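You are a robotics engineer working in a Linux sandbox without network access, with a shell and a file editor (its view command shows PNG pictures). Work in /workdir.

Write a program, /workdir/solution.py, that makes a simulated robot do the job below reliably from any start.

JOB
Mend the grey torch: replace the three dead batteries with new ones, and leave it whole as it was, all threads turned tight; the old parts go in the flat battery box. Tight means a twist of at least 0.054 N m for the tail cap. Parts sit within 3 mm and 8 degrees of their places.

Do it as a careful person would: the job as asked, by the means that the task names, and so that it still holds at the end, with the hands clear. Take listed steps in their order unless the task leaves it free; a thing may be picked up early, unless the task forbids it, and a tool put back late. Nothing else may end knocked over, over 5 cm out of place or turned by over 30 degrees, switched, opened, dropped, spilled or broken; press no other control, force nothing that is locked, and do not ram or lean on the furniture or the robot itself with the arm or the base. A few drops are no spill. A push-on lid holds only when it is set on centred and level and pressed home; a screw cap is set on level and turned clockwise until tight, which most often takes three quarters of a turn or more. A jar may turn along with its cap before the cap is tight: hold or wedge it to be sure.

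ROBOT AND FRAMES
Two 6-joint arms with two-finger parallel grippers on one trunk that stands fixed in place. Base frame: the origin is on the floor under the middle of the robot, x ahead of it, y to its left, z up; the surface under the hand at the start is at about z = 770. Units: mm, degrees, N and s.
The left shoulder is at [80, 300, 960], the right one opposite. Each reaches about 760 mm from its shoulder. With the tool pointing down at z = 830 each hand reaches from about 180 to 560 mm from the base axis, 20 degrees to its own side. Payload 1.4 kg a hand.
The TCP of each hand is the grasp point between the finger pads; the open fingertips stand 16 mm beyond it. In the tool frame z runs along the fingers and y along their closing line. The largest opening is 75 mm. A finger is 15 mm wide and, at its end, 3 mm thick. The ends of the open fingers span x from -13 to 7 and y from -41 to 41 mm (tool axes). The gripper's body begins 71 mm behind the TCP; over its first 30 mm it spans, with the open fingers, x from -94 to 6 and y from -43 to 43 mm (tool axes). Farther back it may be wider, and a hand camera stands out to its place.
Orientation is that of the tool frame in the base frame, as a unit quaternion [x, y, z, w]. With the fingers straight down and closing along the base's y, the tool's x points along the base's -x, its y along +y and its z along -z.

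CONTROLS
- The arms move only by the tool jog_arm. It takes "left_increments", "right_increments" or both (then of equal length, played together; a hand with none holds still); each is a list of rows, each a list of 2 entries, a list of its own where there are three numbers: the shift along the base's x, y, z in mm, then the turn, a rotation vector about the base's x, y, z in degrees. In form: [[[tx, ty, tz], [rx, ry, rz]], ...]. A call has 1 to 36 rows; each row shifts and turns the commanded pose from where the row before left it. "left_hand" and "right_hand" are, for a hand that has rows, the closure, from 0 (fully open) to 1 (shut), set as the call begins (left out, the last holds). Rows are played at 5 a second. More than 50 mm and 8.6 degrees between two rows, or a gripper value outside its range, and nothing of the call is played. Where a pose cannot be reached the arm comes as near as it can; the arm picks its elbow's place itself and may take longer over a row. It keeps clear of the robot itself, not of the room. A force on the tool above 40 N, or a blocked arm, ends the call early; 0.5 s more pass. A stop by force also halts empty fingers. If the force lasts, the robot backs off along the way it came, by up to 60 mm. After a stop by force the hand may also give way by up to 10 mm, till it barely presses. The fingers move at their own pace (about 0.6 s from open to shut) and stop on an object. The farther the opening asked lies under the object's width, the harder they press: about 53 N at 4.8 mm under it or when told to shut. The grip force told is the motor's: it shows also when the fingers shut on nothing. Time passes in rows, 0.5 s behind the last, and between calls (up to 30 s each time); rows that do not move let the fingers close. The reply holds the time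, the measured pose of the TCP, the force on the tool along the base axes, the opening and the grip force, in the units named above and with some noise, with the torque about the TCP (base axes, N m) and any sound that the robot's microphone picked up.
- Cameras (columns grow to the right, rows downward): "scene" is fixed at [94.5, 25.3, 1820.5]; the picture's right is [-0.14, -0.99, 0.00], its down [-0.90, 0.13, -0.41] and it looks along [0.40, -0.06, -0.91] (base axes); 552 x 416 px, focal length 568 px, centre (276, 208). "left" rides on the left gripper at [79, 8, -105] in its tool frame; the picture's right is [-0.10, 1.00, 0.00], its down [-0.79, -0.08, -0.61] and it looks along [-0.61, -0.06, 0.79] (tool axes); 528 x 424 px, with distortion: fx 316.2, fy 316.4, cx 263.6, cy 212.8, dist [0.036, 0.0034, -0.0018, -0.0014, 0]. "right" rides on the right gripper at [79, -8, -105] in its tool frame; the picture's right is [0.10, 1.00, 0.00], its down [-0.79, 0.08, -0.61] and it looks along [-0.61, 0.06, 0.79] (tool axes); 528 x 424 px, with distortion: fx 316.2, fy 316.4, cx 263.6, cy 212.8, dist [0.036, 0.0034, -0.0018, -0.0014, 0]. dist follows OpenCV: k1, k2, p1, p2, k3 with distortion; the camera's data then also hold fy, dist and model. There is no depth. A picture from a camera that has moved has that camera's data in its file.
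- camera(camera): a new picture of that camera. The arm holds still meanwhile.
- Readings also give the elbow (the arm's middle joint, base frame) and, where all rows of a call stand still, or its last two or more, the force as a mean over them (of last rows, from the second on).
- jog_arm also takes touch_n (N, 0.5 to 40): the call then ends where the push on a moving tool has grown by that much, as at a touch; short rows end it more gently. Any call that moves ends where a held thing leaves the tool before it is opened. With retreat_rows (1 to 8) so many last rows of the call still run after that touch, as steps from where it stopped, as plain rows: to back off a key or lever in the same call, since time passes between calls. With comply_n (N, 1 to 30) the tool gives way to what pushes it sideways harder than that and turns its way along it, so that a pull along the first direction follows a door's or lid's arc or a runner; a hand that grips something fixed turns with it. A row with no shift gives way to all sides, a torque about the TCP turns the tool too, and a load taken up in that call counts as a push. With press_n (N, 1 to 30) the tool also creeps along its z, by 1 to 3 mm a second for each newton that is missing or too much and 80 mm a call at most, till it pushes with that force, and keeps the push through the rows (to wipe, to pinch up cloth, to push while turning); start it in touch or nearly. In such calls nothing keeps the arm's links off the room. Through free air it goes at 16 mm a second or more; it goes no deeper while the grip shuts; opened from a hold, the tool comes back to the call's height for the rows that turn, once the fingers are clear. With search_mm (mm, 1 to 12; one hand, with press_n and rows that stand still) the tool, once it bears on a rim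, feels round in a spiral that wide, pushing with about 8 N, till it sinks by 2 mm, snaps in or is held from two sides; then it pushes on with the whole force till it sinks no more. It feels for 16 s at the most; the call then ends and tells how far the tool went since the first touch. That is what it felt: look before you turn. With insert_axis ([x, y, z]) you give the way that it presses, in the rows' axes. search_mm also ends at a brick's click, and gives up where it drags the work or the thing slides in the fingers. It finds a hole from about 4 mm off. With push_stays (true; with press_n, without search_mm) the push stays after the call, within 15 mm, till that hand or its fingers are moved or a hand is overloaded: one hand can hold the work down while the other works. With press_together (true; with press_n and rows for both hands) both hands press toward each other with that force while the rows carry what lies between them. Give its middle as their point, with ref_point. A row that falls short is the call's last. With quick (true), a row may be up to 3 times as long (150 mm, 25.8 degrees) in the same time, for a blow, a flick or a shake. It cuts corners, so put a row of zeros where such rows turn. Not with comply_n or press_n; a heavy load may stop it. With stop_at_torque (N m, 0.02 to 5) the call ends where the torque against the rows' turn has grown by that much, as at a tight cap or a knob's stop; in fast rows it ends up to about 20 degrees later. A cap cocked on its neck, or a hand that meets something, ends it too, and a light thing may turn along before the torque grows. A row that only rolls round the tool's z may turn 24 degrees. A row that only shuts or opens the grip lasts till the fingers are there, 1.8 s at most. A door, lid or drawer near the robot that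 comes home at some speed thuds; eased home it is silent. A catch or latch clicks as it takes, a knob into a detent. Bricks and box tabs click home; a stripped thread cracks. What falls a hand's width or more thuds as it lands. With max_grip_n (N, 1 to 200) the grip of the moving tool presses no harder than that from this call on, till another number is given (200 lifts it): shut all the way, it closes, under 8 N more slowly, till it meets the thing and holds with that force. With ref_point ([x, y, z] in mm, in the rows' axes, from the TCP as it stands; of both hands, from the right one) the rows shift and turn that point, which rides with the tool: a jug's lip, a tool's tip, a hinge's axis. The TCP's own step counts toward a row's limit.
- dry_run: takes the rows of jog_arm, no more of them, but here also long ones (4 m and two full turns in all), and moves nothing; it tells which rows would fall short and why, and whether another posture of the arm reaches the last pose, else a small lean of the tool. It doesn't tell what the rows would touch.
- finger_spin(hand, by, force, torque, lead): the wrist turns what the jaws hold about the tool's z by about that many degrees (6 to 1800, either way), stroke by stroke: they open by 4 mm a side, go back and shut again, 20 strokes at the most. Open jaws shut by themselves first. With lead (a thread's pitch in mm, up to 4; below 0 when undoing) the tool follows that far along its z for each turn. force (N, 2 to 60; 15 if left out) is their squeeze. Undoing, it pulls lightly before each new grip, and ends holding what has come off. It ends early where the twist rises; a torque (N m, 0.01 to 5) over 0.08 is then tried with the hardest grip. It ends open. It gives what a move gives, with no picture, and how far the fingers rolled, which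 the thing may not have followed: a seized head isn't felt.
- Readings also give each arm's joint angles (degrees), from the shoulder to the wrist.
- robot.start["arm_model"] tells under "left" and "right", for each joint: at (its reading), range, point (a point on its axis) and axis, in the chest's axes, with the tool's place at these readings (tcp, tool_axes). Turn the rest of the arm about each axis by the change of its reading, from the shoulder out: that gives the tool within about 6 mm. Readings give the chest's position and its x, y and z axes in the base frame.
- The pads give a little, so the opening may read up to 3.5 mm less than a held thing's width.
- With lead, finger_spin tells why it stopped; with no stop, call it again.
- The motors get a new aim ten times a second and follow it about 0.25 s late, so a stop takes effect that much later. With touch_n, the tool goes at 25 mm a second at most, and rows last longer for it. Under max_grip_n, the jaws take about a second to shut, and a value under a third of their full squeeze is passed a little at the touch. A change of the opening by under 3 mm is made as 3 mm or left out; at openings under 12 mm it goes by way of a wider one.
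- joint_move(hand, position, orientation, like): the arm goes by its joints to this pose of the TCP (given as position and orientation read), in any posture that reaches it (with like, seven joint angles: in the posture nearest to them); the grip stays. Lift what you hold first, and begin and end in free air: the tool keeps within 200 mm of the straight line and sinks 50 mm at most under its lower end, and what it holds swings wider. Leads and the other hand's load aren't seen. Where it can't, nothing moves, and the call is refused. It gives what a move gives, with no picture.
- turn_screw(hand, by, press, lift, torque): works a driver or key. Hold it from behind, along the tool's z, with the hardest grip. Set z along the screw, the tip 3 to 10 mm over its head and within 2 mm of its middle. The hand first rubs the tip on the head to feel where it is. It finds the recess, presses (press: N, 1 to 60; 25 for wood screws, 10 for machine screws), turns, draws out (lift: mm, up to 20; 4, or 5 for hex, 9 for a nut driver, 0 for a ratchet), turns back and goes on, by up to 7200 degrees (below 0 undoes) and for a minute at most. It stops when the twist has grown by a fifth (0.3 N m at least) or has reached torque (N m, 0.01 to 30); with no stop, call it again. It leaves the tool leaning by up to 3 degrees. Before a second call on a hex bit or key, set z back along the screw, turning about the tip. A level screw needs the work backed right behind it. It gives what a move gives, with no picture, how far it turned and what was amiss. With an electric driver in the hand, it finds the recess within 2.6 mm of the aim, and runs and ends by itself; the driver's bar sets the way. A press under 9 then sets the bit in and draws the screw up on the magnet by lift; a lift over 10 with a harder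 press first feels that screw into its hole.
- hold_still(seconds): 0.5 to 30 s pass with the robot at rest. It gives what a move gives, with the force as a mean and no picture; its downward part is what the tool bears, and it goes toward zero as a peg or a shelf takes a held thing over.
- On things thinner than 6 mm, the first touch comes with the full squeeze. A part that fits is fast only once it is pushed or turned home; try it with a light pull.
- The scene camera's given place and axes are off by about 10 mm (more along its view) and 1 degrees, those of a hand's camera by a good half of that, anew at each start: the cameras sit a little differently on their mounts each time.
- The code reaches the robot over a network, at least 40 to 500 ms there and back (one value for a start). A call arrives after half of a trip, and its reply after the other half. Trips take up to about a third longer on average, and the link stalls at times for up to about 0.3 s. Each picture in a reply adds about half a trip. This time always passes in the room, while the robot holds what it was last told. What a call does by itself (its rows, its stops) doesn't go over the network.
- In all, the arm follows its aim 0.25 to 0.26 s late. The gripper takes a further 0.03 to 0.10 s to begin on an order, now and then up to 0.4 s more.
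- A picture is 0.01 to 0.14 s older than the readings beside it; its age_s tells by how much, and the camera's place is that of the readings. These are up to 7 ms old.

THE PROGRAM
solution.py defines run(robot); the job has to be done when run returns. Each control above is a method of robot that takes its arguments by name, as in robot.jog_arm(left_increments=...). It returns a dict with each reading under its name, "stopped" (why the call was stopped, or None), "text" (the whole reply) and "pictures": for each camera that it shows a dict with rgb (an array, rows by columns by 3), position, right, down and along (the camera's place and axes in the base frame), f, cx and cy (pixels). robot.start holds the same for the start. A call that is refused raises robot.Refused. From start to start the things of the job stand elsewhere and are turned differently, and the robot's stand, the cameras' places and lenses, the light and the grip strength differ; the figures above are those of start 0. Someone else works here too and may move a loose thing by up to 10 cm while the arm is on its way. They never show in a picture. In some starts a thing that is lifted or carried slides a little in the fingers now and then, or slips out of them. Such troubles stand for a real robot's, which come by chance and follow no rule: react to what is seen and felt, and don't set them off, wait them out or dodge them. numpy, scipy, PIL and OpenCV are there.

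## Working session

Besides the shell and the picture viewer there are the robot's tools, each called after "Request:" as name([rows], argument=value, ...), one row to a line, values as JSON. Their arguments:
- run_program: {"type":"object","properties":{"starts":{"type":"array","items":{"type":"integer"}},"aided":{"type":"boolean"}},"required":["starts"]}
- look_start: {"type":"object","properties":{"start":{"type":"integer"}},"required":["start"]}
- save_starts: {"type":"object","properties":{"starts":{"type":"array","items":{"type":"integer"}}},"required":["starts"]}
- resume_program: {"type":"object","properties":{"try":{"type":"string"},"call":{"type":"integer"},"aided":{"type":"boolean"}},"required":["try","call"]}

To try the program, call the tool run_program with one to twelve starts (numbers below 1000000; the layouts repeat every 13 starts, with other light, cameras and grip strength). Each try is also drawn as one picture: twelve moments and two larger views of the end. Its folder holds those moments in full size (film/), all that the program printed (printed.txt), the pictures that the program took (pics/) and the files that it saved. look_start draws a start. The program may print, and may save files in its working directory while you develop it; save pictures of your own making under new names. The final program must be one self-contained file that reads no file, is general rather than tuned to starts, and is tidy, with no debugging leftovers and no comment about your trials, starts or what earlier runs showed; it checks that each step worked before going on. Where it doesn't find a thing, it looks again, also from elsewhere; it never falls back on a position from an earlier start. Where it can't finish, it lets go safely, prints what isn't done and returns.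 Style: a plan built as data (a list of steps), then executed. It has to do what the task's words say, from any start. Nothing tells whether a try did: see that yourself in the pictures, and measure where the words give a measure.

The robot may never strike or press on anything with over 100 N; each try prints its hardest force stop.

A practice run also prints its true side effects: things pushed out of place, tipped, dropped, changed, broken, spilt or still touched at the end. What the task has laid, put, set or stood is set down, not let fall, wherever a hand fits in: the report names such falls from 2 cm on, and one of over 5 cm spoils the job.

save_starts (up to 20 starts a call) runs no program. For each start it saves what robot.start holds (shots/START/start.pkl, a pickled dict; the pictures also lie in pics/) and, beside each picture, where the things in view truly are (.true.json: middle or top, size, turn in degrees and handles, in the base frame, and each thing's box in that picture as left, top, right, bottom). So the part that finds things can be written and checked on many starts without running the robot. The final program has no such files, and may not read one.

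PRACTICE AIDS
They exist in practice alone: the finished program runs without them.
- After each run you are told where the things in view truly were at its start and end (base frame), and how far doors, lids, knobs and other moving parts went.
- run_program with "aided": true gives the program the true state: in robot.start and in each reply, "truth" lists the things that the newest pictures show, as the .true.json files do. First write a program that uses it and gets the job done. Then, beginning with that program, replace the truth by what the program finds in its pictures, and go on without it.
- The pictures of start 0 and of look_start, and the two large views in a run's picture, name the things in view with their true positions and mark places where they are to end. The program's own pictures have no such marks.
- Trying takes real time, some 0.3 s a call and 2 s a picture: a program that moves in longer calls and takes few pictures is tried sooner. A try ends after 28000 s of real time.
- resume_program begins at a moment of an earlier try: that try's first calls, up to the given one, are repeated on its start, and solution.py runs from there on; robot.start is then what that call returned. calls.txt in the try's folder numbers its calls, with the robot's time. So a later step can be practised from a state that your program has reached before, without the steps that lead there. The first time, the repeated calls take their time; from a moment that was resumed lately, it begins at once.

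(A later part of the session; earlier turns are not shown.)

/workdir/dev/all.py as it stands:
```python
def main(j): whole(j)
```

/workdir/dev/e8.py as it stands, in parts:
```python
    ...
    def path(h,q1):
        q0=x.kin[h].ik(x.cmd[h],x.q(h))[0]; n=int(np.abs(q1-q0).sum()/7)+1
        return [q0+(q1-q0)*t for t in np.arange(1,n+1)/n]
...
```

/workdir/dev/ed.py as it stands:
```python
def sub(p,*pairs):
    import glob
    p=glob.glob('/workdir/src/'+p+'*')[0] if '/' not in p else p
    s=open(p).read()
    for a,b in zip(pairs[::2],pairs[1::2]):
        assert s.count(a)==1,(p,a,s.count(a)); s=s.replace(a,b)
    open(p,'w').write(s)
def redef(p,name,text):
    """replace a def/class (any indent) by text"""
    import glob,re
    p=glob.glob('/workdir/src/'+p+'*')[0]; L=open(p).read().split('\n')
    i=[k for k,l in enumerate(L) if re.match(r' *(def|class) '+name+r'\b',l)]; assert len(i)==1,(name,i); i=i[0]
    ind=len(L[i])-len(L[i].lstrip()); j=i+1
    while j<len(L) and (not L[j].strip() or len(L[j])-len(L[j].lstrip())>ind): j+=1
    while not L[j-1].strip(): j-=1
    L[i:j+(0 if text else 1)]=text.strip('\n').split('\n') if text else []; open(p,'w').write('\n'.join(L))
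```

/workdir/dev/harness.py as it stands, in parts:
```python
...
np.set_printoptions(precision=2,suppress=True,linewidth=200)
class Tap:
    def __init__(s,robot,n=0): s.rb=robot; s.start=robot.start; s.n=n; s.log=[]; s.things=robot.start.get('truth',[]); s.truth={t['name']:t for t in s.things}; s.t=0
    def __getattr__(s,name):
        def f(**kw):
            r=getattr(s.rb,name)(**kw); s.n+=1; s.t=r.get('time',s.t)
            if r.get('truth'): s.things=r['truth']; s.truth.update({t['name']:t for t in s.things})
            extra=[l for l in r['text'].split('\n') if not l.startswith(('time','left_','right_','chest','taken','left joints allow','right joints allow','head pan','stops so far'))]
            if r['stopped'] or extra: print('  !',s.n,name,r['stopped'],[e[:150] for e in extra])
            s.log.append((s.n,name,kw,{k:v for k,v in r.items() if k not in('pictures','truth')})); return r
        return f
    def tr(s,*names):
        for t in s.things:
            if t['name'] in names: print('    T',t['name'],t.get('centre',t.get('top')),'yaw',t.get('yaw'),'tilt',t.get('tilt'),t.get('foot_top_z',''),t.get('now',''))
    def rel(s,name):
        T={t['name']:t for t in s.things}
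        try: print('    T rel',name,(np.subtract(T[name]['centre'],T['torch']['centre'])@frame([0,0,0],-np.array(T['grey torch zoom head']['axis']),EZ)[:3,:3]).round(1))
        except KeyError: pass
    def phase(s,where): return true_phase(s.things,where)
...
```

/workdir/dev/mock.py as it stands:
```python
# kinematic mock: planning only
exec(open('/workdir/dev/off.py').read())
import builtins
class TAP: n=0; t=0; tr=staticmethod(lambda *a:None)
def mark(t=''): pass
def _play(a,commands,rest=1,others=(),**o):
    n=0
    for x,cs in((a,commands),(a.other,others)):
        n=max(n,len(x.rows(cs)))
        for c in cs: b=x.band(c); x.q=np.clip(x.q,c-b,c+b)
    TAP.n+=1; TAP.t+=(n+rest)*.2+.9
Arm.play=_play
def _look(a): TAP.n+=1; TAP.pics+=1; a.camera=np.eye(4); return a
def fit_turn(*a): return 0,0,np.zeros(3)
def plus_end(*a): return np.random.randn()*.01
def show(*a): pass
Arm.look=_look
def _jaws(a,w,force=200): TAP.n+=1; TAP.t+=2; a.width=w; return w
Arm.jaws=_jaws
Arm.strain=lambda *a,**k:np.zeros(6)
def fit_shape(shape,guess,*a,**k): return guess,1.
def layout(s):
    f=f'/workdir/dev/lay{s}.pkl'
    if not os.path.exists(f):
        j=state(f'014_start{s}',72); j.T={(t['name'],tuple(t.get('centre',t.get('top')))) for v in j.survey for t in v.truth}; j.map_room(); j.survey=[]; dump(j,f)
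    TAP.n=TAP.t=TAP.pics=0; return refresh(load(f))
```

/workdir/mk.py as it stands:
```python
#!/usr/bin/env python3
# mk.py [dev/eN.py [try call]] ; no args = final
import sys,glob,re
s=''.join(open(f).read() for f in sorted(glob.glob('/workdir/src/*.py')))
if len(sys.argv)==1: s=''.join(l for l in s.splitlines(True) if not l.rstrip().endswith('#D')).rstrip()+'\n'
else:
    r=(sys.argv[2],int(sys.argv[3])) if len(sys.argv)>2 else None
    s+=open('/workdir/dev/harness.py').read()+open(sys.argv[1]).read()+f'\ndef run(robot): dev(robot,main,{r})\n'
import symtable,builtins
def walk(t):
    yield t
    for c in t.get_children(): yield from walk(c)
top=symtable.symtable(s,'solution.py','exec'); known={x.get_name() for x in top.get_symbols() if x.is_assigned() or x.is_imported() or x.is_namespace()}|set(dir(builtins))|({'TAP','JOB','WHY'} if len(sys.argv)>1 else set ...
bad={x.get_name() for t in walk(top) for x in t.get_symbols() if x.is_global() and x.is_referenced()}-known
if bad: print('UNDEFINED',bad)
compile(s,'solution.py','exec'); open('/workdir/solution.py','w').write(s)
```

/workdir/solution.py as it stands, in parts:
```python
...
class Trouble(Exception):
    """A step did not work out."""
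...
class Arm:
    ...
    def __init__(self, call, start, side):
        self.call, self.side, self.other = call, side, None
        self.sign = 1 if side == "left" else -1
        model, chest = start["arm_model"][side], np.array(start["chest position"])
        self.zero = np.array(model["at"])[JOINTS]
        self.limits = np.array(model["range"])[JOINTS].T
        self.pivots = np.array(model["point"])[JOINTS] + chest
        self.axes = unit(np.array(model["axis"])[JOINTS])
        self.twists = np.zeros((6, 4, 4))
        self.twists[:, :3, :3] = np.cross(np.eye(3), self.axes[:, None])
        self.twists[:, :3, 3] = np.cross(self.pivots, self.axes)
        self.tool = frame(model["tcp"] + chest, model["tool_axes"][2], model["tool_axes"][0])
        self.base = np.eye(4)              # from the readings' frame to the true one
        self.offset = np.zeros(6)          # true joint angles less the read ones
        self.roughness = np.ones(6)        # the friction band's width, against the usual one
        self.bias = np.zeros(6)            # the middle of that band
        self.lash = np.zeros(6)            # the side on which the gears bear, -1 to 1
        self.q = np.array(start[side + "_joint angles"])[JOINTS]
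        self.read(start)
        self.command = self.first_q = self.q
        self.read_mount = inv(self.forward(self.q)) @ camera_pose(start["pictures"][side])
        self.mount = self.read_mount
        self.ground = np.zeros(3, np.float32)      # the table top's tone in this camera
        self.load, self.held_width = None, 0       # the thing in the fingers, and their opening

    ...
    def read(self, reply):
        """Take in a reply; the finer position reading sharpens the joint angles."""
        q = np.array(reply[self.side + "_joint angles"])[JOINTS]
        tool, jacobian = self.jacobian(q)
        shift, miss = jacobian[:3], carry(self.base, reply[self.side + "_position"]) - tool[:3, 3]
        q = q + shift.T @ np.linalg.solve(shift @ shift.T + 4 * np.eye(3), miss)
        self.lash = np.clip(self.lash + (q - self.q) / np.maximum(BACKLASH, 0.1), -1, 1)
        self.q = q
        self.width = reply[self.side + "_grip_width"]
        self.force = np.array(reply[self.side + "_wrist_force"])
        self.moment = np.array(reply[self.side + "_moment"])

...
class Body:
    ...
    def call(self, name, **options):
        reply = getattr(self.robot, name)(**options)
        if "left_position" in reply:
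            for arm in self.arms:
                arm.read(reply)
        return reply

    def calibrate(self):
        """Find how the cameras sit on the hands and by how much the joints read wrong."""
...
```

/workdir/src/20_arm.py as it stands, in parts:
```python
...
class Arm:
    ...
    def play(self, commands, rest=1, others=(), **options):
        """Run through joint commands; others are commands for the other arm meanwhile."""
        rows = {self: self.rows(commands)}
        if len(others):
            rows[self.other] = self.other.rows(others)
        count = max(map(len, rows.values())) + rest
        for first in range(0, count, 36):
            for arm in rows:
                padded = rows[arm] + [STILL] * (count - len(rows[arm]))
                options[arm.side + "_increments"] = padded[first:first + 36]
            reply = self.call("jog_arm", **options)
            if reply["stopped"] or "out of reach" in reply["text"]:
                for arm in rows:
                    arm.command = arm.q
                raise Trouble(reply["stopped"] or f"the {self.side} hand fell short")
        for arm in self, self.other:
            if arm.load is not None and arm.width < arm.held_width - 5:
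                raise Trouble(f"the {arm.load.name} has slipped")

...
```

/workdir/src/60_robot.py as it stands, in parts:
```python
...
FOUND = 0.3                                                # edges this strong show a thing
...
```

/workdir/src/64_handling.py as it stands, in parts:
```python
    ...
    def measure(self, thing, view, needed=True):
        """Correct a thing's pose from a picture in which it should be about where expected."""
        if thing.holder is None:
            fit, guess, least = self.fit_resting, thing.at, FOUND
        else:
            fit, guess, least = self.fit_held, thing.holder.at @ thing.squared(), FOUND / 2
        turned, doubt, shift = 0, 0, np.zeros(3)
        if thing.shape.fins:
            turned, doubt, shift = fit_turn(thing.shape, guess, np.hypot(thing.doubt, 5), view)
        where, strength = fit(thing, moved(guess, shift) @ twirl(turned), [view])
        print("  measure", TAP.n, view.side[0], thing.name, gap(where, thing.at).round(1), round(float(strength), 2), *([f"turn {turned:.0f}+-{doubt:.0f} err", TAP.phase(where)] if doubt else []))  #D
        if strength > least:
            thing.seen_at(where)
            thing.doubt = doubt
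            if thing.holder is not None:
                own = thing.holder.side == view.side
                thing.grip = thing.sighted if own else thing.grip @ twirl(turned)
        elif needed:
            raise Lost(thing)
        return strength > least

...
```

```bash
cd /workdir && cat > /tmp/ed4.py <<'EOF'
import sys
sys.path.insert(0,'/workdir/dev')
from ed import *
sub('60','''        reply = getattr(self.robot, name)(**options)
''','''        try:
            reply = getattr(self.robot, name)(**options)
        except self.robot.Refused as refusal:
            for arm in self.arms:
                arm.command = arm.played
            raise Trouble(f"the robot refuses: {refusal}") from refusal
''')
sub('20','''        self.read(start)
        self.command = self.first_q = self.q
''','''        self.command = None
        self.read(start)
        self.command = self.played = self.first_q = self.q
''','''        self.q = q
        self.width''','''        self.q, self.played = q, self.command
        self.width''')
EOF
python3 /tmp/ed4.py; python3 - <<'EOF'
p='/workdir/dev/harness.py'; s=open(p).read()
s=s.replace("s.rb=robot; s.start","s.rb=robot; s.Refused=getattr(robot,'Refused',ZeroDivisionError); s.start")
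s=s.replace("            r=getattr(s.rb,name)(**kw);","            if s.t>LIMIT[0]: raise SystemError('time limit')\n            r=getattr(s.rb,name)(**kw);")
s=s.replace("class Tap:","LIMIT=[1900]\nclass Tap:")
open(p,'w').write(s)
EOF
./mk.py dev/all.py; cat dev/replay.py; python3 -m pyflakes solution.py 2>&1 | head; free -m; df -h /workdir | tail -1
```

```text
# replay.py rundir : run that try's own solution against its recorded replies
import sys,os,glob,json,pickle,cv2
d=os.path.abspath(sys.argv[1]); src=open(d+'/solution.py').read()
src=src.replace("shortfall(gaps(arm.inverse(tool)), 45, 60)","shortfall(np.concatenate([gaps(p) for p in np.array_split(arm.inverse(tool),20)]), 45, 60)").replace("dump(VIEWS,'views.pkl');","flush(0);")
log=pickle.load(open(d+'/log.pkl','rb')); fs=sorted(glob.glob(d+'/pics/*.png'),key=lambda f:int(f.split('/')[-1].split('_')[0]))
def pic(f): p=json.load(open(f[:-3]+'json')); p['rgb']=cv2.imread(f)[:,:,::-1].copy(); return p
s=d.split('start')[-1]
class R:
    start=pickle.load(open(f'/workdir/shots/{s}/start.pkl','rb')); k=0; p=3
    def __getattr__(s,name):
        def f(**kw):
            n,nm,kw0,r=log[s.k]; s.k+=1; assert nm==name,('diverged',n); r=dict(r)
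            if nm=='camera': r['pictures']={kw['camera']:pic(fs[s.p])}; s.p+=1
            return r
        return f
os.makedirs(d+'/re',exist_ok=True); os.chdir(d+'/re'); os.system('rm -f *')
G={'__name__':'sol'}; exec(src,G); r=R(); G['run'](r); print(s,'replayed',r.k,'of',len(log))
python3.13: No module named pyflakes
               total        used        free      shared  buff/cache   available
Mem:            3984         364        3531          13         319        3620
Swap:              0           0           0
/dev/vda        252G  5.2G   76G   7% /
```

```bash
cd /workdir && cat > /tmp/ed5.py <<'EOF'
import sys
sys.path.insert(0,'/workdir/dev')
from ed import *
sub('60','arm.command = arm.played','arm.command = arm.q')
sub('20','''        self.command = None
        self.read(start)
        self.command = self.played = self.first_q = self.q
''','''        self.read(start)
        self.command = self.first_q = self.q
''','''        self.q, self.played = q, self.command
''','''        self.q = q
''')
sub('64','''            fit, guess, least = self.fit_resting, thing.at, FOUND
''','''            fit, guess, least = self.fit_resting, thing.at, FOUND * 0.8
''')
EOF
python3 /tmp/ed5.py; ./mk.py dev/all.py; timeout 300 python3 dev/t16.py 1 | tail -5; rm -f STOP; rm -rf src_045; cp -r src src_045
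```

```text
--- 1 228.0
33.1 1187 680 210 torch off [-1. -0.  3.]
```

Request:
run_program(starts=[16,19,22,24,26,27,28,30,31,34,38], aided=true)

```text
start 16: the program ran to its end; ended at 1227 s after 876 calls; force stops 0; side effects: torch carrier is still touched; tc cell is still touched; picture: runs/046_start16/film.png
truly, at the start (base frame, mm): torch middle [316.0, 228.0, 822.0], turned -39.0 degrees; new white battery middle [387.0, 355.0, 798.0], turned 149.0 degrees; new white battery middle [386.0, 310.0, 798.0], turned 149.0 degrees; new white battery middle [386.0, 265.0, 798.0], turned 149.0 degrees; tail cap middle [316.0, 228.0, 867.0], turned -39.0 degrees; flat battery box top [556.0, -125.0, 773.0], turned -77.0 degrees; lower case middle [415.0, -305.0, 796.0], turned -90.0 degrees; battery stand middle [404.0, 310.0, 781.0], turned -91.0 degrees; grey torch button middle [316.0, 228.0, 875.0], slid to -0.0 (shut 0.0, open 2.0); assembly board middle [355.0, -305.0, 779.0], turned -90.0 degrees; upper case middle [305.0, -305.0, 792.0], turned -90.0 degrees; grey torch zoom head middle [316.0, 228.0, 786.0], slid to 0.0 (shut 0.0, open 14.0); lamp board middle [415.0, -440.0, 794.0], turned -90.0 degrees; dynamo middle [415.0, -170.0, 791.0], turned -90.0 degrees; test battery box middle [542.0, -280.0, 791.0], turned -95.0 degrees; untested alkaline battery middle [542.0, -306.0, 779.0], turned 17.0 degrees
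truly, at the end (base frame, mm): battery carrier middle [428.0, -6.0, 926.0], turned -65.0 degrees; torch middle [351.0, 31.0, 786.0], turned -91.0 degrees; new white battery middle [387.0, 355.0, 798.0], turned 143.0 degrees; new white battery middle [425.0, 1.0, 933.0], turned 29.0 degrees; new white battery middle [428.0, -5.0, 920.0], turned 21.0 degrees; tail cap middle [334.0, 422.0, 779.0], turned 97.0 degrees; dead battery middle [432.0, -11.0, 929.0], turned 22.0 degrees; dead battery middle [423.0, 99.0, 775.0], turned 180.0 degrees; dead battery middle [352.0, 149.0, 775.0], turned 180.0 degrees; grey torch carrier first contact spring middle [411.0, -21.0, 933.0], slid to 1.2 (shut 0.0, open 3.0); grey torch carrier second contact spring middle [447.0, 7.0, 927.0], slid to 1.4 (shut 0.0, open 3.0); storage cell middle [405.0, -53.0, 789.0], turned -90.0 degrees; grey torch zoom head middle [387.0, 30.0, 786.0], slid to 0.2 (shut 0.0, open 14.0); small gear middle [415.0, -105.0, 788.0], turned -90.0 degrees; storage cell middle [325.0, -53.0, 789.0], turned -90.0 degrees; drive gear middle [310.0, -105.0, 792.0], turned -90.0 degrees
truly, parts that move: grey torch button slides from 0 (shut) to 2 (open) mm: -0 at the start, -0 to -0 on the way, -0 at the end; grey torch zoom head slides from 0 (shut) to 14 (open) mm: 0 at the start, 0 to 0.2 on the way, 0.2 at the end; grey torch carrier third contact spring slides from 0 (shut) to 3 (open) mm: 1.2 at the start, -0 to 2.2 on the way, 1.3 at the end; grey torch carrier second contact spring slides from 0 (shut) to 3 (open) mm: 1.5 at the start, -0 to 1.7 on the way, 1.4 at the end; grey torch carrier first contact spring slides from 0 (shut) to 3 (open) mm: 1.2 at the start, 1.2 to 1.5 on the way, 1.2 at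 the end

start 19: the program ran to its end; ended at 1115 s after 736 calls; force stops 0; side effects: torch carrier is still touched; tc cell is still touched; picture: runs/046_start19/film.png
truly, at the start (base frame, mm): torch middle [454.0, -13.0, 822.0], turned -92.0 degrees; new white battery middle [399.0, 288.0, 798.0], turned 151.0 degrees; new white battery middle [400.0, 243.0, 798.0], turned 151.0 degrees; new white battery middle [401.0, 198.0, 798.0], turned 151.0 degrees; tail cap middle [454.0, -13.0, 867.0], turned -92.0 degrees; lower case middle [415.0, -355.0, 796.0], turned -90.0 degrees; battery stand middle [418.0, 243.0, 781.0], turned -89.0 degrees; dynamo middle [415.0, -220.0, 791.0], turned -90.0 degrees; assembly board middle [355.0, -355.0, 779.0], turned -90.0 degrees; upper case middle [305.0, -355.0, 792.0], turned -90.0 degrees; middle gear middle [310.0, -220.0, 786.0], turned -90.0 degrees; small gear middle [415.0, -155.0, 788.0], turned -90.0 degrees; untested alkaline battery middle [539.0, -317.0, 779.0], turned 157.0 degrees; test battery box middle [542.0, -330.0, 791.0], turned -95.0 degrees; untested alkaline battery middle [550.0, -295.0, 779.0], turned -3.0 degrees; untested alkaline battery middle [542.0, -356.0, 779.0], turned 17.0 degrees
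truly, at the end (base frame, mm): battery carrier middle [297.0, -12.0, 963.0], turned 124.0 degrees; torch middle [362.0, -19.0, 786.0], turned 90.0 degrees; new white battery middle [401.0, 286.0, 798.0], turned 148.0 degrees; new white battery middle [302.0, 11.0, 937.0], turned 38.0 degrees; new white battery middle [300.0, -15.0, 958.0], turned -138.0 degrees; tail cap middle [342.0, 418.0, 779.0], turned -164.0 degrees; dead battery middle [384.0, 53.0, 775.0], turned 0.0 degrees; dead battery middle [365.0, 116.0, 775.0], turned 5.0 degrees; dead battery middle [296.0, -15.0, 970.0], turned 42.0 degrees; grey torch carrier first contact spring middle [279.0, -18.0, 951.0], slid to -0.0 (shut 0.0, open 3.0); grey torch carrier third contact spring middle [281.0, -29.0, 958.0], slid to 1.2 (shut 0.0, open 3.0); grey torch zoom head middle [398.0, -19.0, 786.0], slid to 0.1 (shut 0.0, open 14.0); storage cell middle [405.0, -103.0, 789.0], turned -90.0 degrees; small gear middle [415.0, -155.0, 788.0], turned -90.0 degrees; dynamo middle [415.0, -220.0, 791.0], turned -90.0 degrees; battery stand middle [422.0, 241.0, 781.0], turned -87.0 degrees
truly, parts that move: grey torch button slides from 0 (shut) to 2 (open) mm: -0 at the start, -0 to -0 on the way, -0 at the end; grey torch zoom head slides from 0 (shut) to 14 (open) mm: 0 at the start, 0 to 0.1 on the way, 0.1 at the end; grey torch carrier first contact spring slides from 0 (shut) to 3 (open) mm: 1.2 at the start, -0 to 2.1 on the way, -0 at the end; grey torch carrier second contact spring slides from 0 (shut) to 3 (open) mm: 1.5 at the start, -0 to 1.8 on the way, 1.2 at the end; grey torch carrier third contact spring slides from 0 (shut) to 3 (open) mm: 1.2 at the start, 1.2 to 1.5 on the way, 1.2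 at the end

start 22: the program ran to its end; ended at 1905 s after 1258 calls; force stops 0; side effects: none; picture: runs/046_start22/film.png
truly, at the start (base frame, mm): torch middle [437.0, -102.0, 822.0], turned -75.0 degrees; new white battery middle [355.0, 121.0, 798.0], turned 145.0 degrees; new white battery middle [351.0, 76.0, 798.0], turned 145.0 degrees; new white battery middle [348.0, 31.0, 798.0], turned 145.0 degrees; tail cap middle [437.0, -102.0, 867.0], turned -75.0 degrees; small gear middle [365.0, -305.0, 788.0], turned -90.0 degrees; storage cell middle [355.0, -253.0, 789.0], turned -90.0 degrees; dynamo middle [365.0, -370.0, 791.0], turned -90.0 degrees; flat alkaline battery middle [510.0, -355.0, 800.0], turned -139.0 degrees; flat alkaline battery middle [510.0, -355.0, 789.0], turned 64.0 degrees; flat battery box middle [509.0, -355.0, 791.0], turned -89.0 degrees; storage cell middle [275.0, -253.0, 789.0], turned -90.0 degrees; flat zinc carbon battery middle [510.0, -355.0, 779.0], turned -120.0 degrees; drive gear middle [260.0, -305.0, 792.0], turned -90.0 degrees; middle gear middle [260.0, -370.0, 786.0], turned -90.0 degrees; grey torch button middle [437.0, -102.0, 875.0], slid to -0.0 (shut 0.0, open 2.0)
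truly, at the end (base frame, mm): torch middle [435.0, -99.0, 822.0], turned -53.0 degrees; tail cap middle [435.0, -99.0, 867.0], turned 19.0 degrees; dead battery middle [501.0, -323.0, 779.0], turned -163.0 degrees; dead battery middle [501.0, -388.0, 779.0], turned 5.0 degrees; dead battery middle [537.0, -373.0, 779.0], turned 90.0 degrees; flat battery box top [508.0, -355.0, 773.0], turned -89.0 degrees; flat alkaline battery middle [509.0, -355.0, 800.0], turned -139.0 degrees; flat alkaline battery middle [509.0, -355.0, 789.0], turned 64.0 degrees; flat battery box middle [508.0, -355.0, 791.0], turned -89.0 degrees; flat zinc carbon battery middle [508.0, -355.0, 779.0], turned -119.0 degrees; untested alkaline battery middle [500.0, -445.0, 779.0], turned -3.0 degrees; untested alkaline battery middle [489.0, -467.0, 779.0], turned 157.0 degrees; test key middle [610.0, -419.0, 795.0], slid to -0.0 (shut 0.0, open 2.0); test battery box middle [492.0, -480.0, 791.0], turned -95.0 degrees; battery tester middle [630.0, -380.0, 787.0], turned -90.0 degrees; untested alkaline battery middle [492.0, -506.0, 779.0], turned 17.0 degrees
truly, parts that move: grey torch button slides from 0 (shut) to 2 (open) mm: -0 at the start, -0 to -0 on the way, -0 at the end; grey torch zoom head slides from 0 (shut) to 14 (open) mm: 0 at the start, 0 to 0.4 on the way, 0.4 at the end; grey torch carrier first contact spring slides from 0 (shut) to 3 (open) mm: 1.2 at the start, -0 to 2.2 on the way, 1.2 at the end; grey torch carrier third contact spring slides from 0 (shut) to 3 (open) mm: 1.1 at the start, -0 to 2 on the way, 1.2 at the end; grey torch carrier second contact spring slides from 0 (shut) to 3 (open) mm: 1.2 at the start, -0 to 2.2 on the way, 1.5 at the end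; tester contact spring slides from 0 (shut) to 3 (open) mm: -0 at the start, -0 to -0 on the way, -0 at the end; test key slides from 0 (shut) to 2 (open) mm: -0 at the start, -0 to -0 on the way, -0 at the end
tr(self.robot, name)(**options)
  File "solution.py", line 2383, in f
    if s.t>LIMIT[0]: raise SystemError('time limit')
                     ^^^^^^^^^^^^^^^^^^^^^^^^^^^^^^^
SystemError: time limit

start 24: the program ran to its end; ended at 1470 s after 883 calls; force stops 0; side effects: torch carrier is still touched; tc cell is still touched; picture: runs/046_start24/film.png
truly, at the start (base frame, mm): torch middle [263.0, 151.0, 822.0], turned -61.0 degrees; new white battery middle [371.0, 320.0, 798.0], turned 150.0 degrees; new white battery middle [372.0, 275.0, 798.0], turned 150.0 degrees; new white battery middle [372.0, 230.0, 798.0], turned 150.0 degrees; tail cap middle [263.0, 151.0, 867.0], turned -61.0 degrees; flat battery box top [505.0, -161.0, 773.0], turned -85.0 degrees; lower case middle [365.0, -305.0, 796.0], turned -90.0 degrees; battery stand middle [390.0, 275.0, 781.0], turned -90.0 degrees; test battery box middle [492.0, -280.0, 791.0], turned -95.0 degrees; untested alkaline battery middle [492.0, -306.0, 779.0], turned 17.0 degrees; assembly board middle [305.0, -305.0, 779.0], turned -90.0 degrees; untested alkaline battery middle [489.0, -267.0, 779.0], turned 157.0 degrees; untested alkaline battery middle [500.0, -245.0, 779.0], turned -3.0 degrees; lamp board middle [365.0, -440.0, 794.0], turned -90.0 degrees; dynamo middle [365.0, -170.0, 791.0], turned -90.0 degrees; rechargeable battery box middle [525.0, -416.0, 791.0], turned -104.0 degrees
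truly, at the end (base frame, mm): battery carrier middle [273.0, 68.0, 839.0], turned -48.0 degrees; torch middle [336.0, 33.0, 786.0], turned -91.0 degrees; new white battery middle [371.0, 319.0, 798.0], turned 146.0 degrees; new white battery middle [257.0, 109.0, 860.0], turned -167.0 degrees; new white battery middle [271.0, 67.0, 833.0], turned 23.0 degrees; dead battery middle [278.0, 65.0, 842.0], turned 23.0 degrees; dead battery middle [289.0, 118.0, 775.0], turned 154.0 degrees; dead battery middle [365.0, 152.0, 775.0], turned 180.0 degrees; grey torch carrier second contact spring middle [288.0, 82.0, 831.0], slid to -0.0 (shut 0.0, open 3.0); grey torch carrier first contact spring middle [260.0, 56.0, 855.0], slid to 1.2 (shut 0.0, open 3.0); grey torch zoom head middle [372.0, 33.0, 786.0], slid to 0.1 (shut 0.0, open 14.0); storage cell middle [355.0, -53.0, 789.0], turned -90.0 degrees; battery stand middle [391.0, 275.0, 781.0], turned -88.0 degrees; torch leaflet middle [561.0, 174.0, 903.0], turned -94.0 degrees; flat battery box middle [505.0, -161.0, 791.0], turned -85.0 degrees; upper case middle [255.0, -305.0, 792.0], turned -90.0 degrees
truly, parts that move: grey torch button slides from 0 (shut) to 2 (open) mm: -0 at the start, -0 to -0 on the way, -0 at the end; grey torch zoom head slides from 0 (shut) to 14 (open) mm: 0 at the start, 0 to 0.2 on the way, 0.1 at the end; test key slides from 0 (shut) to 2 (open) mm: -0 at the start, -0 to -0 on the way, -0 at the end; tester contact spring slides from 0 (shut) to 3 (open) mm: -0 at the start, -0 to -0 on the way, -0 at the end; grey torch carrier third contact spring slides from 0 (shut) to 3 (open) mm: 1.2 at the start, -0 to 2.2 on the way, 1.2 at the end; grey torch carrier first contact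 spring slides from 0 (shut) to 3 (open) mm: 1.2 at the start, 1.2 to 1.5 on the way, 1.2 at the end; grey torch carrier second contact spring slides from 0 (shut) to 3 (open) mm: 1.5 at the start, -0 to 2.1 on the way, -0 at the end

start 26: the program ran to its end; ended at 1149 s after 763 calls; force stops 0; side effects: torch carrier is still touched; tc cell is still touched; picture: runs/046_start26/film.png
truly, at the start (base frame, mm): torch middle [439.0, -51.0, 822.0], turned -120.0 degrees; new white battery middle [485.0, 164.0, 798.0], turned 160.0 degrees; new white battery middle [493.0, 120.0, 798.0], turned 160.0 degrees; new white battery middle [501.0, 76.0, 798.0], turned 160.0 degrees; tail cap middle [439.0, -51.0, 867.0], turned -120.0 degrees; flat battery box top [659.0, -355.0, 773.0], turned -75.0 degrees; drive gear middle [410.0, -305.0, 792.0], turned -90.0 degrees; storage cell middle [425.0, -253.0, 789.0], turned -90.0 degrees; middle gear middle [410.0, -370.0, 786.0], turned -90.0 degrees; storage cell middle [505.0, -253.0, 789.0], turned -90.0 degrees; small gear middle [515.0, -305.0, 788.0], turned -90.0 degrees; dynamo middle [515.0, -370.0, 791.0], turned -90.0 degrees; upper case middle [405.0, -505.0, 792.0], turned -90.0 degrees; battery stand middle [511.0, 123.0, 781.0], turned -80.0 degrees; assembly board middle [455.0, -505.0, 779.0], turned -90.0 degrees; lower case middle [515.0, -505.0, 796.0], turned -90.0 degrees
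truly, at the end (base frame, mm): battery carrier middle [331.0, 15.0, 1027.0], turned 112.0 degrees; torch middle [439.0, -170.0, 786.0], turned 102.0 degrees; new white battery middle [485.0, 166.0, 798.0], turned 154.0 degrees; new white battery middle [404.0, 17.0, 777.0], turned 23.0 degrees; new white battery middle [328.0, 17.0, 1021.0], turned -161.0 degrees; tail cap middle [502.0, 423.0, 779.0], turned 138.0 degrees; dead battery middle [414.0, 106.0, 775.0], turned -1.0 degrees; dead battery middle [440.0, 44.0, 775.0], turned 8.0 degrees; dead battery middle [334.0, 9.0, 1026.0], turned 19.0 degrees; grey torch carrier third contact spring middle [312.0, 1.0, 1026.0], slid to 1.2 (shut 0.0, open 3.0); grey torch carrier first contact spring middle [309.0, 11.0, 1033.0], slid to -0.0 (shut 0.0, open 3.0); battery stand middle [511.0, 125.0, 781.0], turned -80.0 degrees; grey torch zoom head middle [475.0, -163.0, 786.0], slid to 0.1 (shut 0.0, open 14.0); storage cell middle [425.0, -253.0, 789.0], turned -90.0 degrees; torch leaflet middle [701.0, -39.0, 903.0], turned -86.0 degrees; drive gear middle [410.0, -305.0, 792.0], turned -90.0 degrees
truly, parts that move: grey torch zoom head slides from 0 (shut) to 14 (open) mm: 0 at the start, 0 to 0.1 on the way, 0.1 at the end; grey torch button slides from 0 (shut) to 2 (open) mm: -0 at the start, -0 to -0 on the way, -0 at the end; grey torch carrier first contact spring slides from 0 (shut) to 3 (open) mm: 1.2 at the start, -0 to 2.1 on the way, -0 at the end; grey torch carrier second contact spring slides from 0 (shut) to 3 (open) mm: 1.5 at the start, -0 to 2.1 on the way, 1.5 at the end; grey torch carrier third contact spring slides from 0 (shut) to 3 (open) mm: 1.1 at the start, 1.1 to 1.5 on the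 way, 1.2 at the end

start 27: the program ran to its end; ended at 1205 s after 775 calls; force stops 0; side effects: torch carrier is still touched; tc cell is still touched; picture: runs/046_start27/film.png
truly, at the start (base frame, mm): torch middle [342.0, 147.0, 822.0], turned -41.0 degrees; new white battery middle [408.0, 299.0, 798.0], turned 150.0 degrees; new white battery middle [409.0, 254.0, 798.0], turned 150.0 degrees; new white battery middle [410.0, 209.0, 798.0], turned 150.0 degrees; tail cap middle [342.0, 147.0, 867.0], turned -41.0 degrees; lower case middle [415.0, -355.0, 796.0], turned -90.0 degrees; battery stand middle [427.0, 254.0, 781.0], turned -89.0 degrees; assembly board middle [355.0, -355.0, 779.0], turned -90.0 degrees; dynamo middle [415.0, -220.0, 791.0], turned -90.0 degrees; upper case middle [305.0, -355.0, 792.0], turned -90.0 degrees; middle gear middle [310.0, -220.0, 786.0], turned -90.0 degrees; grey torch button middle [342.0, 147.0, 875.0], slid to -0.0 (shut 0.0, open 2.0); untested alkaline battery middle [539.0, -317.0, 779.0], turned 157.0 degrees; test battery box middle [542.0, -330.0, 791.0], turned -95.0 degrees; small gear middle [415.0, -155.0, 788.0], turned -90.0 degrees; untested alkaline battery middle [550.0, -295.0, 779.0], turned -3.0 degrees
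truly, at the end (base frame, mm): battery carrier middle [356.0, -28.0, 894.0], turned 137.0 degrees; torch middle [348.0, -17.0, 786.0], turned 90.0 degrees; new white battery middle [408.0, 299.0, 798.0], turned 152.0 degrees; new white battery middle [297.0, 8.0, 939.0], turned 32.0 degrees; tail cap middle [346.0, 419.0, 779.0], turned -143.0 degrees; dead battery middle [370.0, 61.0, 775.0], turned 0.0 degrees; dead battery middle [368.0, 133.0, 775.0], turned 15.0 degrees; dead battery middle [357.0, -31.0, 899.0], turned 47.0 degrees; flat battery box top [557.0, -197.0, 773.0], turned -70.0 degrees; grey torch carrier first contact spring middle [339.0, -35.0, 881.0], slid to -0.0 (shut 0.0, open 3.0); grey torch carrier third contact spring middle [344.0, -46.0, 886.0], slid to 1.2 (shut 0.0, open 3.0); grey torch zoom head middle [384.0, -17.0, 786.0], slid to 0.2 (shut 0.0, open 14.0); storage cell middle [325.0, -103.0, 789.0], turned -90.0 degrees; drive gear middle [310.0, -155.0, 792.0], turned -90.0 degrees; small gear middle [415.0, -155.0, 788.0], turned -90.0 degrees; middle gear middle [310.0, -220.0, 786.0], turned -90.0 degrees
truly, parts that move: grey torch button slides from 0 (shut) to 2 (open) mm: -0 at the start, -0 to -0 on the way, -0 at the end; grey torch zoom head slides from 0 (shut) to 14 (open) mm: 0 at the start, 0 to 0.2 on the way, 0.2 at the end; grey torch carrier second contact spring slides from 0 (shut) to 3 (open) mm: 1.2 at the start, -0 to 2 on the way, 1.5 at the end; grey torch carrier third contact spring slides from 0 (shut) to 3 (open) mm: 1.4 at the start, 1.2 to 1.5 on the way, 1.2 at the end; grey torch carrier first contact spring slides from 0 (shut) to 3 (open) mm: 1.2 at the start, -0 to 2.3 on the way, -0 at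 the end

start 28: the program ran to its end; ended at 1786 s after 1091 calls; force stops 0; side effects: torch is still touched; torch/cap is still touched; picture: runs/046_start28/film.png
truly, at the start (base frame, mm): torch middle [351.0, 87.0, 822.0], turned -59.0 degrees; new white battery middle [325.0, 300.0, 798.0], turned 153.0 degrees; new white battery middle [328.0, 255.0, 798.0], turned 153.0 degrees; new white battery middle [330.0, 210.0, 798.0], turned 153.0 degrees; tail cap middle [351.0, 87.0, 867.0], turned -59.0 degrees; lower case middle [365.0, -355.0, 796.0], turned -90.0 degrees; battery stand middle [346.0, 256.0, 781.0], turned -87.0 degrees; dynamo middle [365.0, -220.0, 791.0], turned -90.0 degrees; untested alkaline battery middle [489.0, -317.0, 779.0], turned 157.0 degrees; test battery box middle [492.0, -330.0, 791.0], turned -95.0 degrees; untested alkaline battery middle [500.0, -295.0, 779.0], turned -3.0 degrees; untested alkaline battery middle [492.0, -356.0, 779.0], turned 17.0 degrees; assembly board middle [305.0, -355.0, 779.0], turned -90.0 degrees; upper case middle [255.0, -355.0, 792.0], turned -90.0 degrees; small gear middle [365.0, -155.0, 788.0], turned -90.0 degrees; flat battery box middle [498.0, -178.0, 791.0], turned -59.0 degrees
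truly, at the end (base frame, mm): battery carrier middle [296.0, 11.0, 908.0], turned 124.0 degrees; torch middle [296.0, 6.0, 895.0], turned -51.0 degrees; tail cap middle [227.0, -141.0, 930.0], turned 125.0 degrees; dead battery middle [353.0, 125.0, 775.0], turned 180.0 degrees; dead battery middle [289.0, 81.0, 775.0], turned 168.0 degrees; dead battery middle [381.0, 63.0, 775.0], turned 0.0 degrees; grey torch button middle [225.0, -137.0, 936.0], slid to -0.0 (shut 0.0, open 2.0); grey torch zoom head middle [297.0, -8.0, 862.0], slid to 0.3 (shut 0.0, open 14.0); small gear middle [365.0, -155.0, 788.0], turned -90.0 degrees; upper case middle [255.0, -355.0, 792.0], turned -90.0 degrees; torch leaflet middle [554.0, 122.0, 903.0], turned -89.0 degrees; battery stand middle [348.0, 257.0, 781.0], turned -87.0 degrees; assembly board middle [305.0, -355.0, 779.0], turned -90.0 degrees; flat battery box middle [498.0, -178.0, 791.0], turned -59.0 degrees; lower case middle [365.0, -355.0, 796.0], turned -90.0 degrees; test battery box middle [492.0, -330.0, 791.0], turned -95.0 degrees
truly, parts that move: grey torch button slides from 0 (shut) to 2 (open) mm: -0 at the start, -0 to -0 on the way, -0 at the end; grey torch zoom head slides from 0 (shut) to 14 (open) mm: 0 at the start, 0 to 0.3 on the way, 0.3 at the end; test key slides from 0 (shut) to 2 (open) mm: -0 at the start, -0 to -0 on the way, -0 at the end; grey torch carrier first contact spring slides from 0 (shut) to 3 (open) mm: 1.1 at the start, -0 to 2.1 on the way, 1.2 at the end; grey torch carrier second contact spring slides from 0 (shut) to 3 (open) mm: 1.4 at the start, -0 to 2.3 on the way, 1.2 at the end; grey torch carrier third contact spring slides from 0 (shut) to 3 (open) mm: 1.2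 at the start, -0 to 2.2 on the way, 1.3 at the end

start 30: the program ran to its end; ended at 1814 s after 1200 calls; force stops 0; side effects: torch is still touched; torch carrier is still touched; tc cell is still touched; tc cell is still touched; picture: runs/046_start30/film.png
truly, at the start (base frame, mm): torch middle [440.0, -116.0, 822.0], turned -138.0 degrees; new white battery middle [399.0, 213.0, 798.0], turned 160.0 degrees; new white battery middle [407.0, 169.0, 798.0], turned 160.0 degrees; new white battery middle [415.0, 125.0, 798.0], turned 160.0 degrees; tail cap middle [440.0, -116.0, 867.0], turned -138.0 degrees; dynamo middle [415.0, -320.0, 791.0], turned -90.0 degrees; small gear middle [415.0, -255.0, 788.0], turned -90.0 degrees; middle gear middle [310.0, -320.0, 786.0], turned -90.0 degrees; storage cell middle [405.0, -203.0, 789.0], turned -90.0 degrees; drive gear middle [310.0, -255.0, 792.0], turned -90.0 degrees; storage cell middle [325.0, -203.0, 789.0], turned -90.0 degrees; flat alkaline battery middle [533.0, -304.0, 800.0], turned -126.0 degrees; flat alkaline battery middle [533.0, -304.0, 789.0], turned 77.0 degrees; battery stand middle [425.0, 172.0, 781.0], turned -80.0 degrees; flat battery box middle [533.0, -304.0, 791.0], turned -76.0 degrees; flat zinc carbon battery middle [533.0, -304.0, 779.0], turned -106.0 degrees
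truly, at the end (base frame, mm): battery carrier middle [417.0, -23.0, 904.0], turned -170.0 degrees; torch middle [421.0, 39.0, 856.0], turned -144.0 degrees; new white battery middle [416.0, -19.0, 910.0], turned 86.0 degrees; new white battery middle [412.0, -24.0, 896.0], turned 87.0 degrees; new white battery middle [422.0, -26.0, 902.0], turned -94.0 degrees; tail cap middle [341.0, 420.0, 779.0], turned 157.0 degrees; dead battery middle [361.0, -10.0, 775.0], turned 0.0 degrees; dead battery middle [362.0, 58.0, 775.0], turned 1.0 degrees; flat battery box top [533.0, -304.0, 773.0], turned -76.0 degrees; grey torch carrier third contact spring middle [415.0, -41.0, 919.0], slid to 1.3 (shut 0.0, open 3.0); grey torch zoom head middle [422.0, 67.0, 833.0], slid to 0.2 (shut 0.0, open 14.0); battery stand middle [426.0, 169.0, 781.0], turned -79.0 degrees; torch leaflet middle [595.0, 48.0, 903.0], turned -90.0 degrees; storage cell middle [405.0, -203.0, 789.0], turned -90.0 degrees; storage cell middle [325.0, -203.0, 789.0], turned -90.0 degrees; small gear middle [415.0, -255.0, 788.0], turned -90.0 degrees
truly, parts that move: grey torch button slides from 0 (shut) to 2 (open) mm: -0 at the start, -0 to -0 on the way, -0 at the end; grey torch zoom head slides from 0 (shut) to 14 (open) mm: 0 at the start, 0 to 0.2 on the way, 0.2 at the end; grey torch carrier first contact spring slides from 0 (shut) to 3 (open) mm: 1.2 at the start, -0 to 2.2 on the way, 1.4 at the end; grey torch carrier second contact spring slides from 0 (shut) to 3 (open) mm: 1.5 at the start, -0 to 2.2 on the way, 1.4 at the end; grey torch carrier third contact spring slides from 0 (shut) to 3 (open) mm: 1.2 at the start, -0 to 2.3 on the way, 1.3 at the end

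start 31: the program ran to its end; ended at 796 s after 454 calls; force stops 0; side effects: torch carrier is still touched; tc cell is still touched; picture: runs/046_start31/film.png
truly, at the start (base frame, mm): torch middle [366.0, 173.0, 822.0], turned -62.0 degrees; new white battery middle [423.0, 131.0, 798.0], turned 154.0 degrees; new white battery middle [426.0, 86.0, 798.0], turned 154.0 degrees; new white battery middle [429.0, 41.0, 798.0], turned 154.0 degrees; tail cap middle [366.0, 173.0, 867.0], turned -62.0 degrees; flat battery box top [597.0, -340.0, 773.0], turned -89.0 degrees; drive gear middle [360.0, -305.0, 792.0], turned -90.0 degrees; storage cell middle [375.0, -253.0, 789.0], turned -90.0 degrees; storage cell middle [455.0, -253.0, 789.0], turned -90.0 degrees; small gear middle [465.0, -305.0, 788.0], turned -90.0 degrees; middle gear middle [360.0, -370.0, 786.0], turned -90.0 degrees; grey torch button middle [366.0, 173.0, 875.0], slid to -0.0 (shut 0.0, open 2.0); dynamo middle [465.0, -370.0, 791.0], turned -90.0 degrees; grey torch zoom head middle [366.0, 173.0, 786.0], slid to 0.0 (shut 0.0, open 14.0); flat alkaline battery middle [598.0, -340.0, 800.0], turned -139.0 degrees; upper case middle [355.0, -505.0, 792.0], turned -90.0 degrees
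truly, at the end (base frame, mm): battery carrier middle [369.0, -18.0, 1002.0], turned -71.0 degrees; torch middle [395.0, -180.0, 786.0], turned -91.0 degrees; new white battery middle [423.0, 130.0, 798.0], turned 122.0 degrees; new white battery middle [427.0, 85.0, 798.0], turned 130.0 degrees; new white battery middle [365.0, -15.0, 1010.0], turned -167.0 degrees; tail cap middle [392.0, 422.0, 779.0], turned 71.0 degrees; dead battery middle [370.0, -24.0, 1000.0], turned -165.0 degrees; dead battery middle [371.0, -12.0, 998.0], turned 15.0 degrees; dead battery middle [395.0, -35.0, 775.0], turned -180.0 degrees; flat battery box top [597.0, -340.0, 773.0], turned -89.0 degrees; grey torch carrier first contact spring middle [392.0, -19.0, 1006.0], slid to 1.2 (shut 0.0, open 3.0); grey torch carrier third contact spring middle [388.0, -11.0, 1015.0], slid to 2.0 (shut 0.0, open 3.0); battery stand middle [445.0, 86.0, 781.0], turned -85.0 degrees; grey torch zoom head middle [431.0, -181.0, 786.0], slid to 0.1 (shut 0.0, open 14.0); storage cell middle [375.0, -253.0, 789.0], turned -90.0 degrees; torch leaflet middle [658.0, -37.0, 903.0], turned -89.0 degrees
truly, parts that move: grey torch button slides from 0 (shut) to 2 (open) mm: -0 at the start, -0 to -0 on the way, -0 at the end; grey torch zoom head slides from 0 (shut) to 14 (open) mm: 0 at the start, 0 to 0.2 on the way, 0.1 at the end; grey torch carrier third contact spring slides from 0 (shut) to 3 (open) mm: 1.2 at the start, -0 to 2 on the way, 2 at the end; grey torch carrier second contact spring slides from 0 (shut) to 3 (open) mm: 1.4 at the start, 1.2 to 1.5 on the way, 1.2 at the end; grey torch carrier first contact spring slides from 0 (shut) to 3 (open) mm: 1.2 at the start, 1.2 to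 1.2 on the way, 1.2 at the end

start 34: the program ran to its end; ended at 1901 s after 1097 calls; force stops 0; side effects: torch is still touched; torch/cap is still touched; picture: runs/046_start34/film.png
truly, at the start (base frame, mm): torch middle [289.0, 167.0, 822.0], turned -109.0 degrees; new white battery middle [367.0, 214.0, 798.0], turned 139.0 degrees; new white battery middle [358.0, 169.0, 798.0], turned 139.0 degrees; new white battery middle [350.0, 125.0, 798.0], turned 139.0 degrees; tail cap middle [289.0, 167.0, 867.0], turned -109.0 degrees; flat battery box top [521.0, -308.0, 773.0], turned -81.0 degrees; dynamo middle [365.0, -320.0, 791.0], turned -90.0 degrees; small gear middle [365.0, -255.0, 788.0], turned -90.0 degrees; storage cell middle [355.0, -203.0, 789.0], turned -90.0 degrees; flat alkaline battery middle [522.0, -308.0, 800.0], turned -131.0 degrees; flat alkaline battery middle [522.0, -308.0, 789.0], turned 72.0 degrees; flat battery box middle [521.0, -308.0, 791.0], turned -81.0 degrees; flat zinc carbon battery middle [521.0, -308.0, 779.0], turned -111.0 degrees; battery stand middle [376.0, 166.0, 781.0], turned -100.0 degrees; middle gear middle [260.0, -320.0, 786.0], turned -90.0 degrees; drive gear middle [260.0, -255.0, 792.0], turned -90.0 degrees
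truly, at the end (base frame, mm): torch middle [342.0, -113.0, 853.0], turned 6.0 degrees; tail cap middle [322.0, -81.0, 878.0], turned 144.0 degrees; dead battery middle [290.0, 195.0, 775.0], turned 42.0 degrees; dead battery middle [360.0, -21.0, 775.0], turned 180.0 degrees; dead battery middle [350.0, 43.0, 775.0], turned 180.0 degrees; flat battery box top [521.0, -308.0, 773.0], turned -81.0 degrees; grey torch button middle [319.0, -76.0, 883.0], slid to -0.0 (shut 0.0, open 2.0); grey torch zoom head middle [358.0, -138.0, 832.0], slid to 0.4 (shut 0.0, open 14.0); storage cell middle [355.0, -203.0, 789.0], turned -90.0 degrees; storage cell middle [275.0, -203.0, 789.0], turned -90.0 degrees; small gear middle [365.0, -255.0, 788.0], turned -90.0 degrees; drive gear middle [260.0, -255.0, 792.0], turned -90.0 degrees; dynamo middle [365.0, -320.0, 791.0], turned -90.0 degrees; middle gear middle [260.0, -320.0, 786.0], turned -90.0 degrees; torch leaflet middle [549.0, 52.0, 903.0], turned -92.0 degrees; battery stand middle [376.0, 166.0, 781.0], turned -100.0 degrees
truly, parts that move: grey torch button slides from 0 (shut) to 2 (open) mm: -0 at the start, -0 to -0 on the way, -0 at the end; grey torch zoom head slides from 0 (shut) to 14 (open) mm: 0 at the start, 0 to 0.4 on the way, 0.4 at the end; grey torch carrier third contact spring slides from 0 (shut) to 3 (open) mm: 1.2 at the start, -0 to 2 on the way, 1.5 at the end; grey torch carrier second contact spring slides from 0 (shut) to 3 (open) mm: 1.4 at the start, -0 to 1.9 on the way, 1.5 at the end; grey torch carrier first contact spring slides from 0 (shut) to 3 (open) mm: 1.2 at the start, -0 to 2.1 on the way, 1.2 at the end
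tr(self.robot, name)(**options)
  File "solution.py", line 2383, in f
    if s.t>LIMIT[0]: raise SystemError('time limit')
                     ^^^^^^^^^^^^^^^^^^^^^^^^^^^^^^^
SystemError: time limit

start 38: the program ran to its end; ended at 891 s after 595 calls; force stops 0; side effects: torch carrier is still touched; tc cell is still touched; picture: runs/046_start38/film.png
truly, at the start (base frame, mm): torch middle [395.0, -94.0, 822.0], turned -40.0 degrees; new white battery middle [349.0, 178.0, 798.0], turned 145.0 degrees; new white battery middle [346.0, 133.0, 798.0], turned 145.0 degrees; new white battery middle [342.0, 88.0, 798.0], turned 145.0 degrees; tail cap middle [395.0, -94.0, 867.0], turned -40.0 degrees; dynamo middle [365.0, -320.0, 791.0], turned -90.0 degrees; small gear middle [365.0, -255.0, 788.0], turned -90.0 degrees; storage cell middle [355.0, -203.0, 789.0], turned -90.0 degrees; flat alkaline battery middle [515.0, -302.0, 800.0], turned -124.0 degrees; flat alkaline battery middle [514.0, -301.0, 789.0], turned 79.0 degrees; flat battery box middle [514.0, -301.0, 791.0], turned -74.0 degrees; flat zinc carbon battery middle [514.0, -301.0, 779.0], turned -105.0 degrees; middle gear middle [260.0, -320.0, 786.0], turned -90.0 degrees; drive gear middle [260.0, -255.0, 792.0], turned -90.0 degrees; storage cell middle [275.0, -203.0, 789.0], turned -90.0 degrees; untested alkaline battery middle [489.0, -417.0, 779.0], turned 157.0 degrees
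truly, at the end (base frame, mm): battery carrier middle [298.0, -51.0, 857.0], turned -70.0 degrees; torch middle [272.0, -107.0, 786.0], turned 87.0 degrees; new white battery middle [296.0, -42.0, 856.0], turned 179.0 degrees; tail cap middle [347.0, 421.0, 779.0], turned 124.0 degrees; dead battery middle [298.0, -55.0, 862.0], turned -179.0 degrees; dead battery middle [298.0, -53.0, 850.0], turned 1.0 degrees; dead battery middle [356.0, 9.0, 775.0], turned -180.0 degrees; flat battery box top [514.0, -301.0, 773.0], turned -74.0 degrees; grey torch carrier third contact spring middle [319.0, -43.0, 852.0], slid to 1.6 (shut 0.0, open 3.0); grey torch carrier first contact spring middle [320.0, -55.0, 856.0], slid to 1.2 (shut 0.0, open 3.0); grey torch zoom head middle [308.0, -109.0, 786.0], slid to 0.2 (shut 0.0, open 14.0); storage cell middle [275.0, -203.0, 789.0], turned -90.0 degrees; battery stand middle [364.0, 131.0, 781.0], turned -94.0 degrees; drive gear middle [260.0, -255.0, 792.0], turned -90.0 degrees; torch leaflet middle [539.0, 3.0, 903.0], turned -88.0 degrees; middle gear middle [260.0, -320.0, 786.0], turned -90.0 degrees
truly, parts that move: grey torch button slides from 0 (shut) to 2 (open) mm: -0 at the start, -0 to -0 on the way, -0 at the end; grey torch zoom head slides from 0 (shut) to 14 (open) mm: 0 at the start, 0 to 0.2 on the way, 0.2 at the end; grey torch carrier third contact spring slides from 0 (shut) to 3 (open) mm: 1.2 at the start, -0 to 2.2 on the way, 1.6 at the end; grey torch carrier second contact spring slides from 0 (shut) to 3 (open) mm: 1.2 at the start, 1.2 to 1.2 on the way, 1.2 at the end; grey torch carrier first contact spring slides from 0 (shut) to 3 (open) mm: 1.2 at the start, 1.2 to 1.2 on the way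, 1.2 at the end
```

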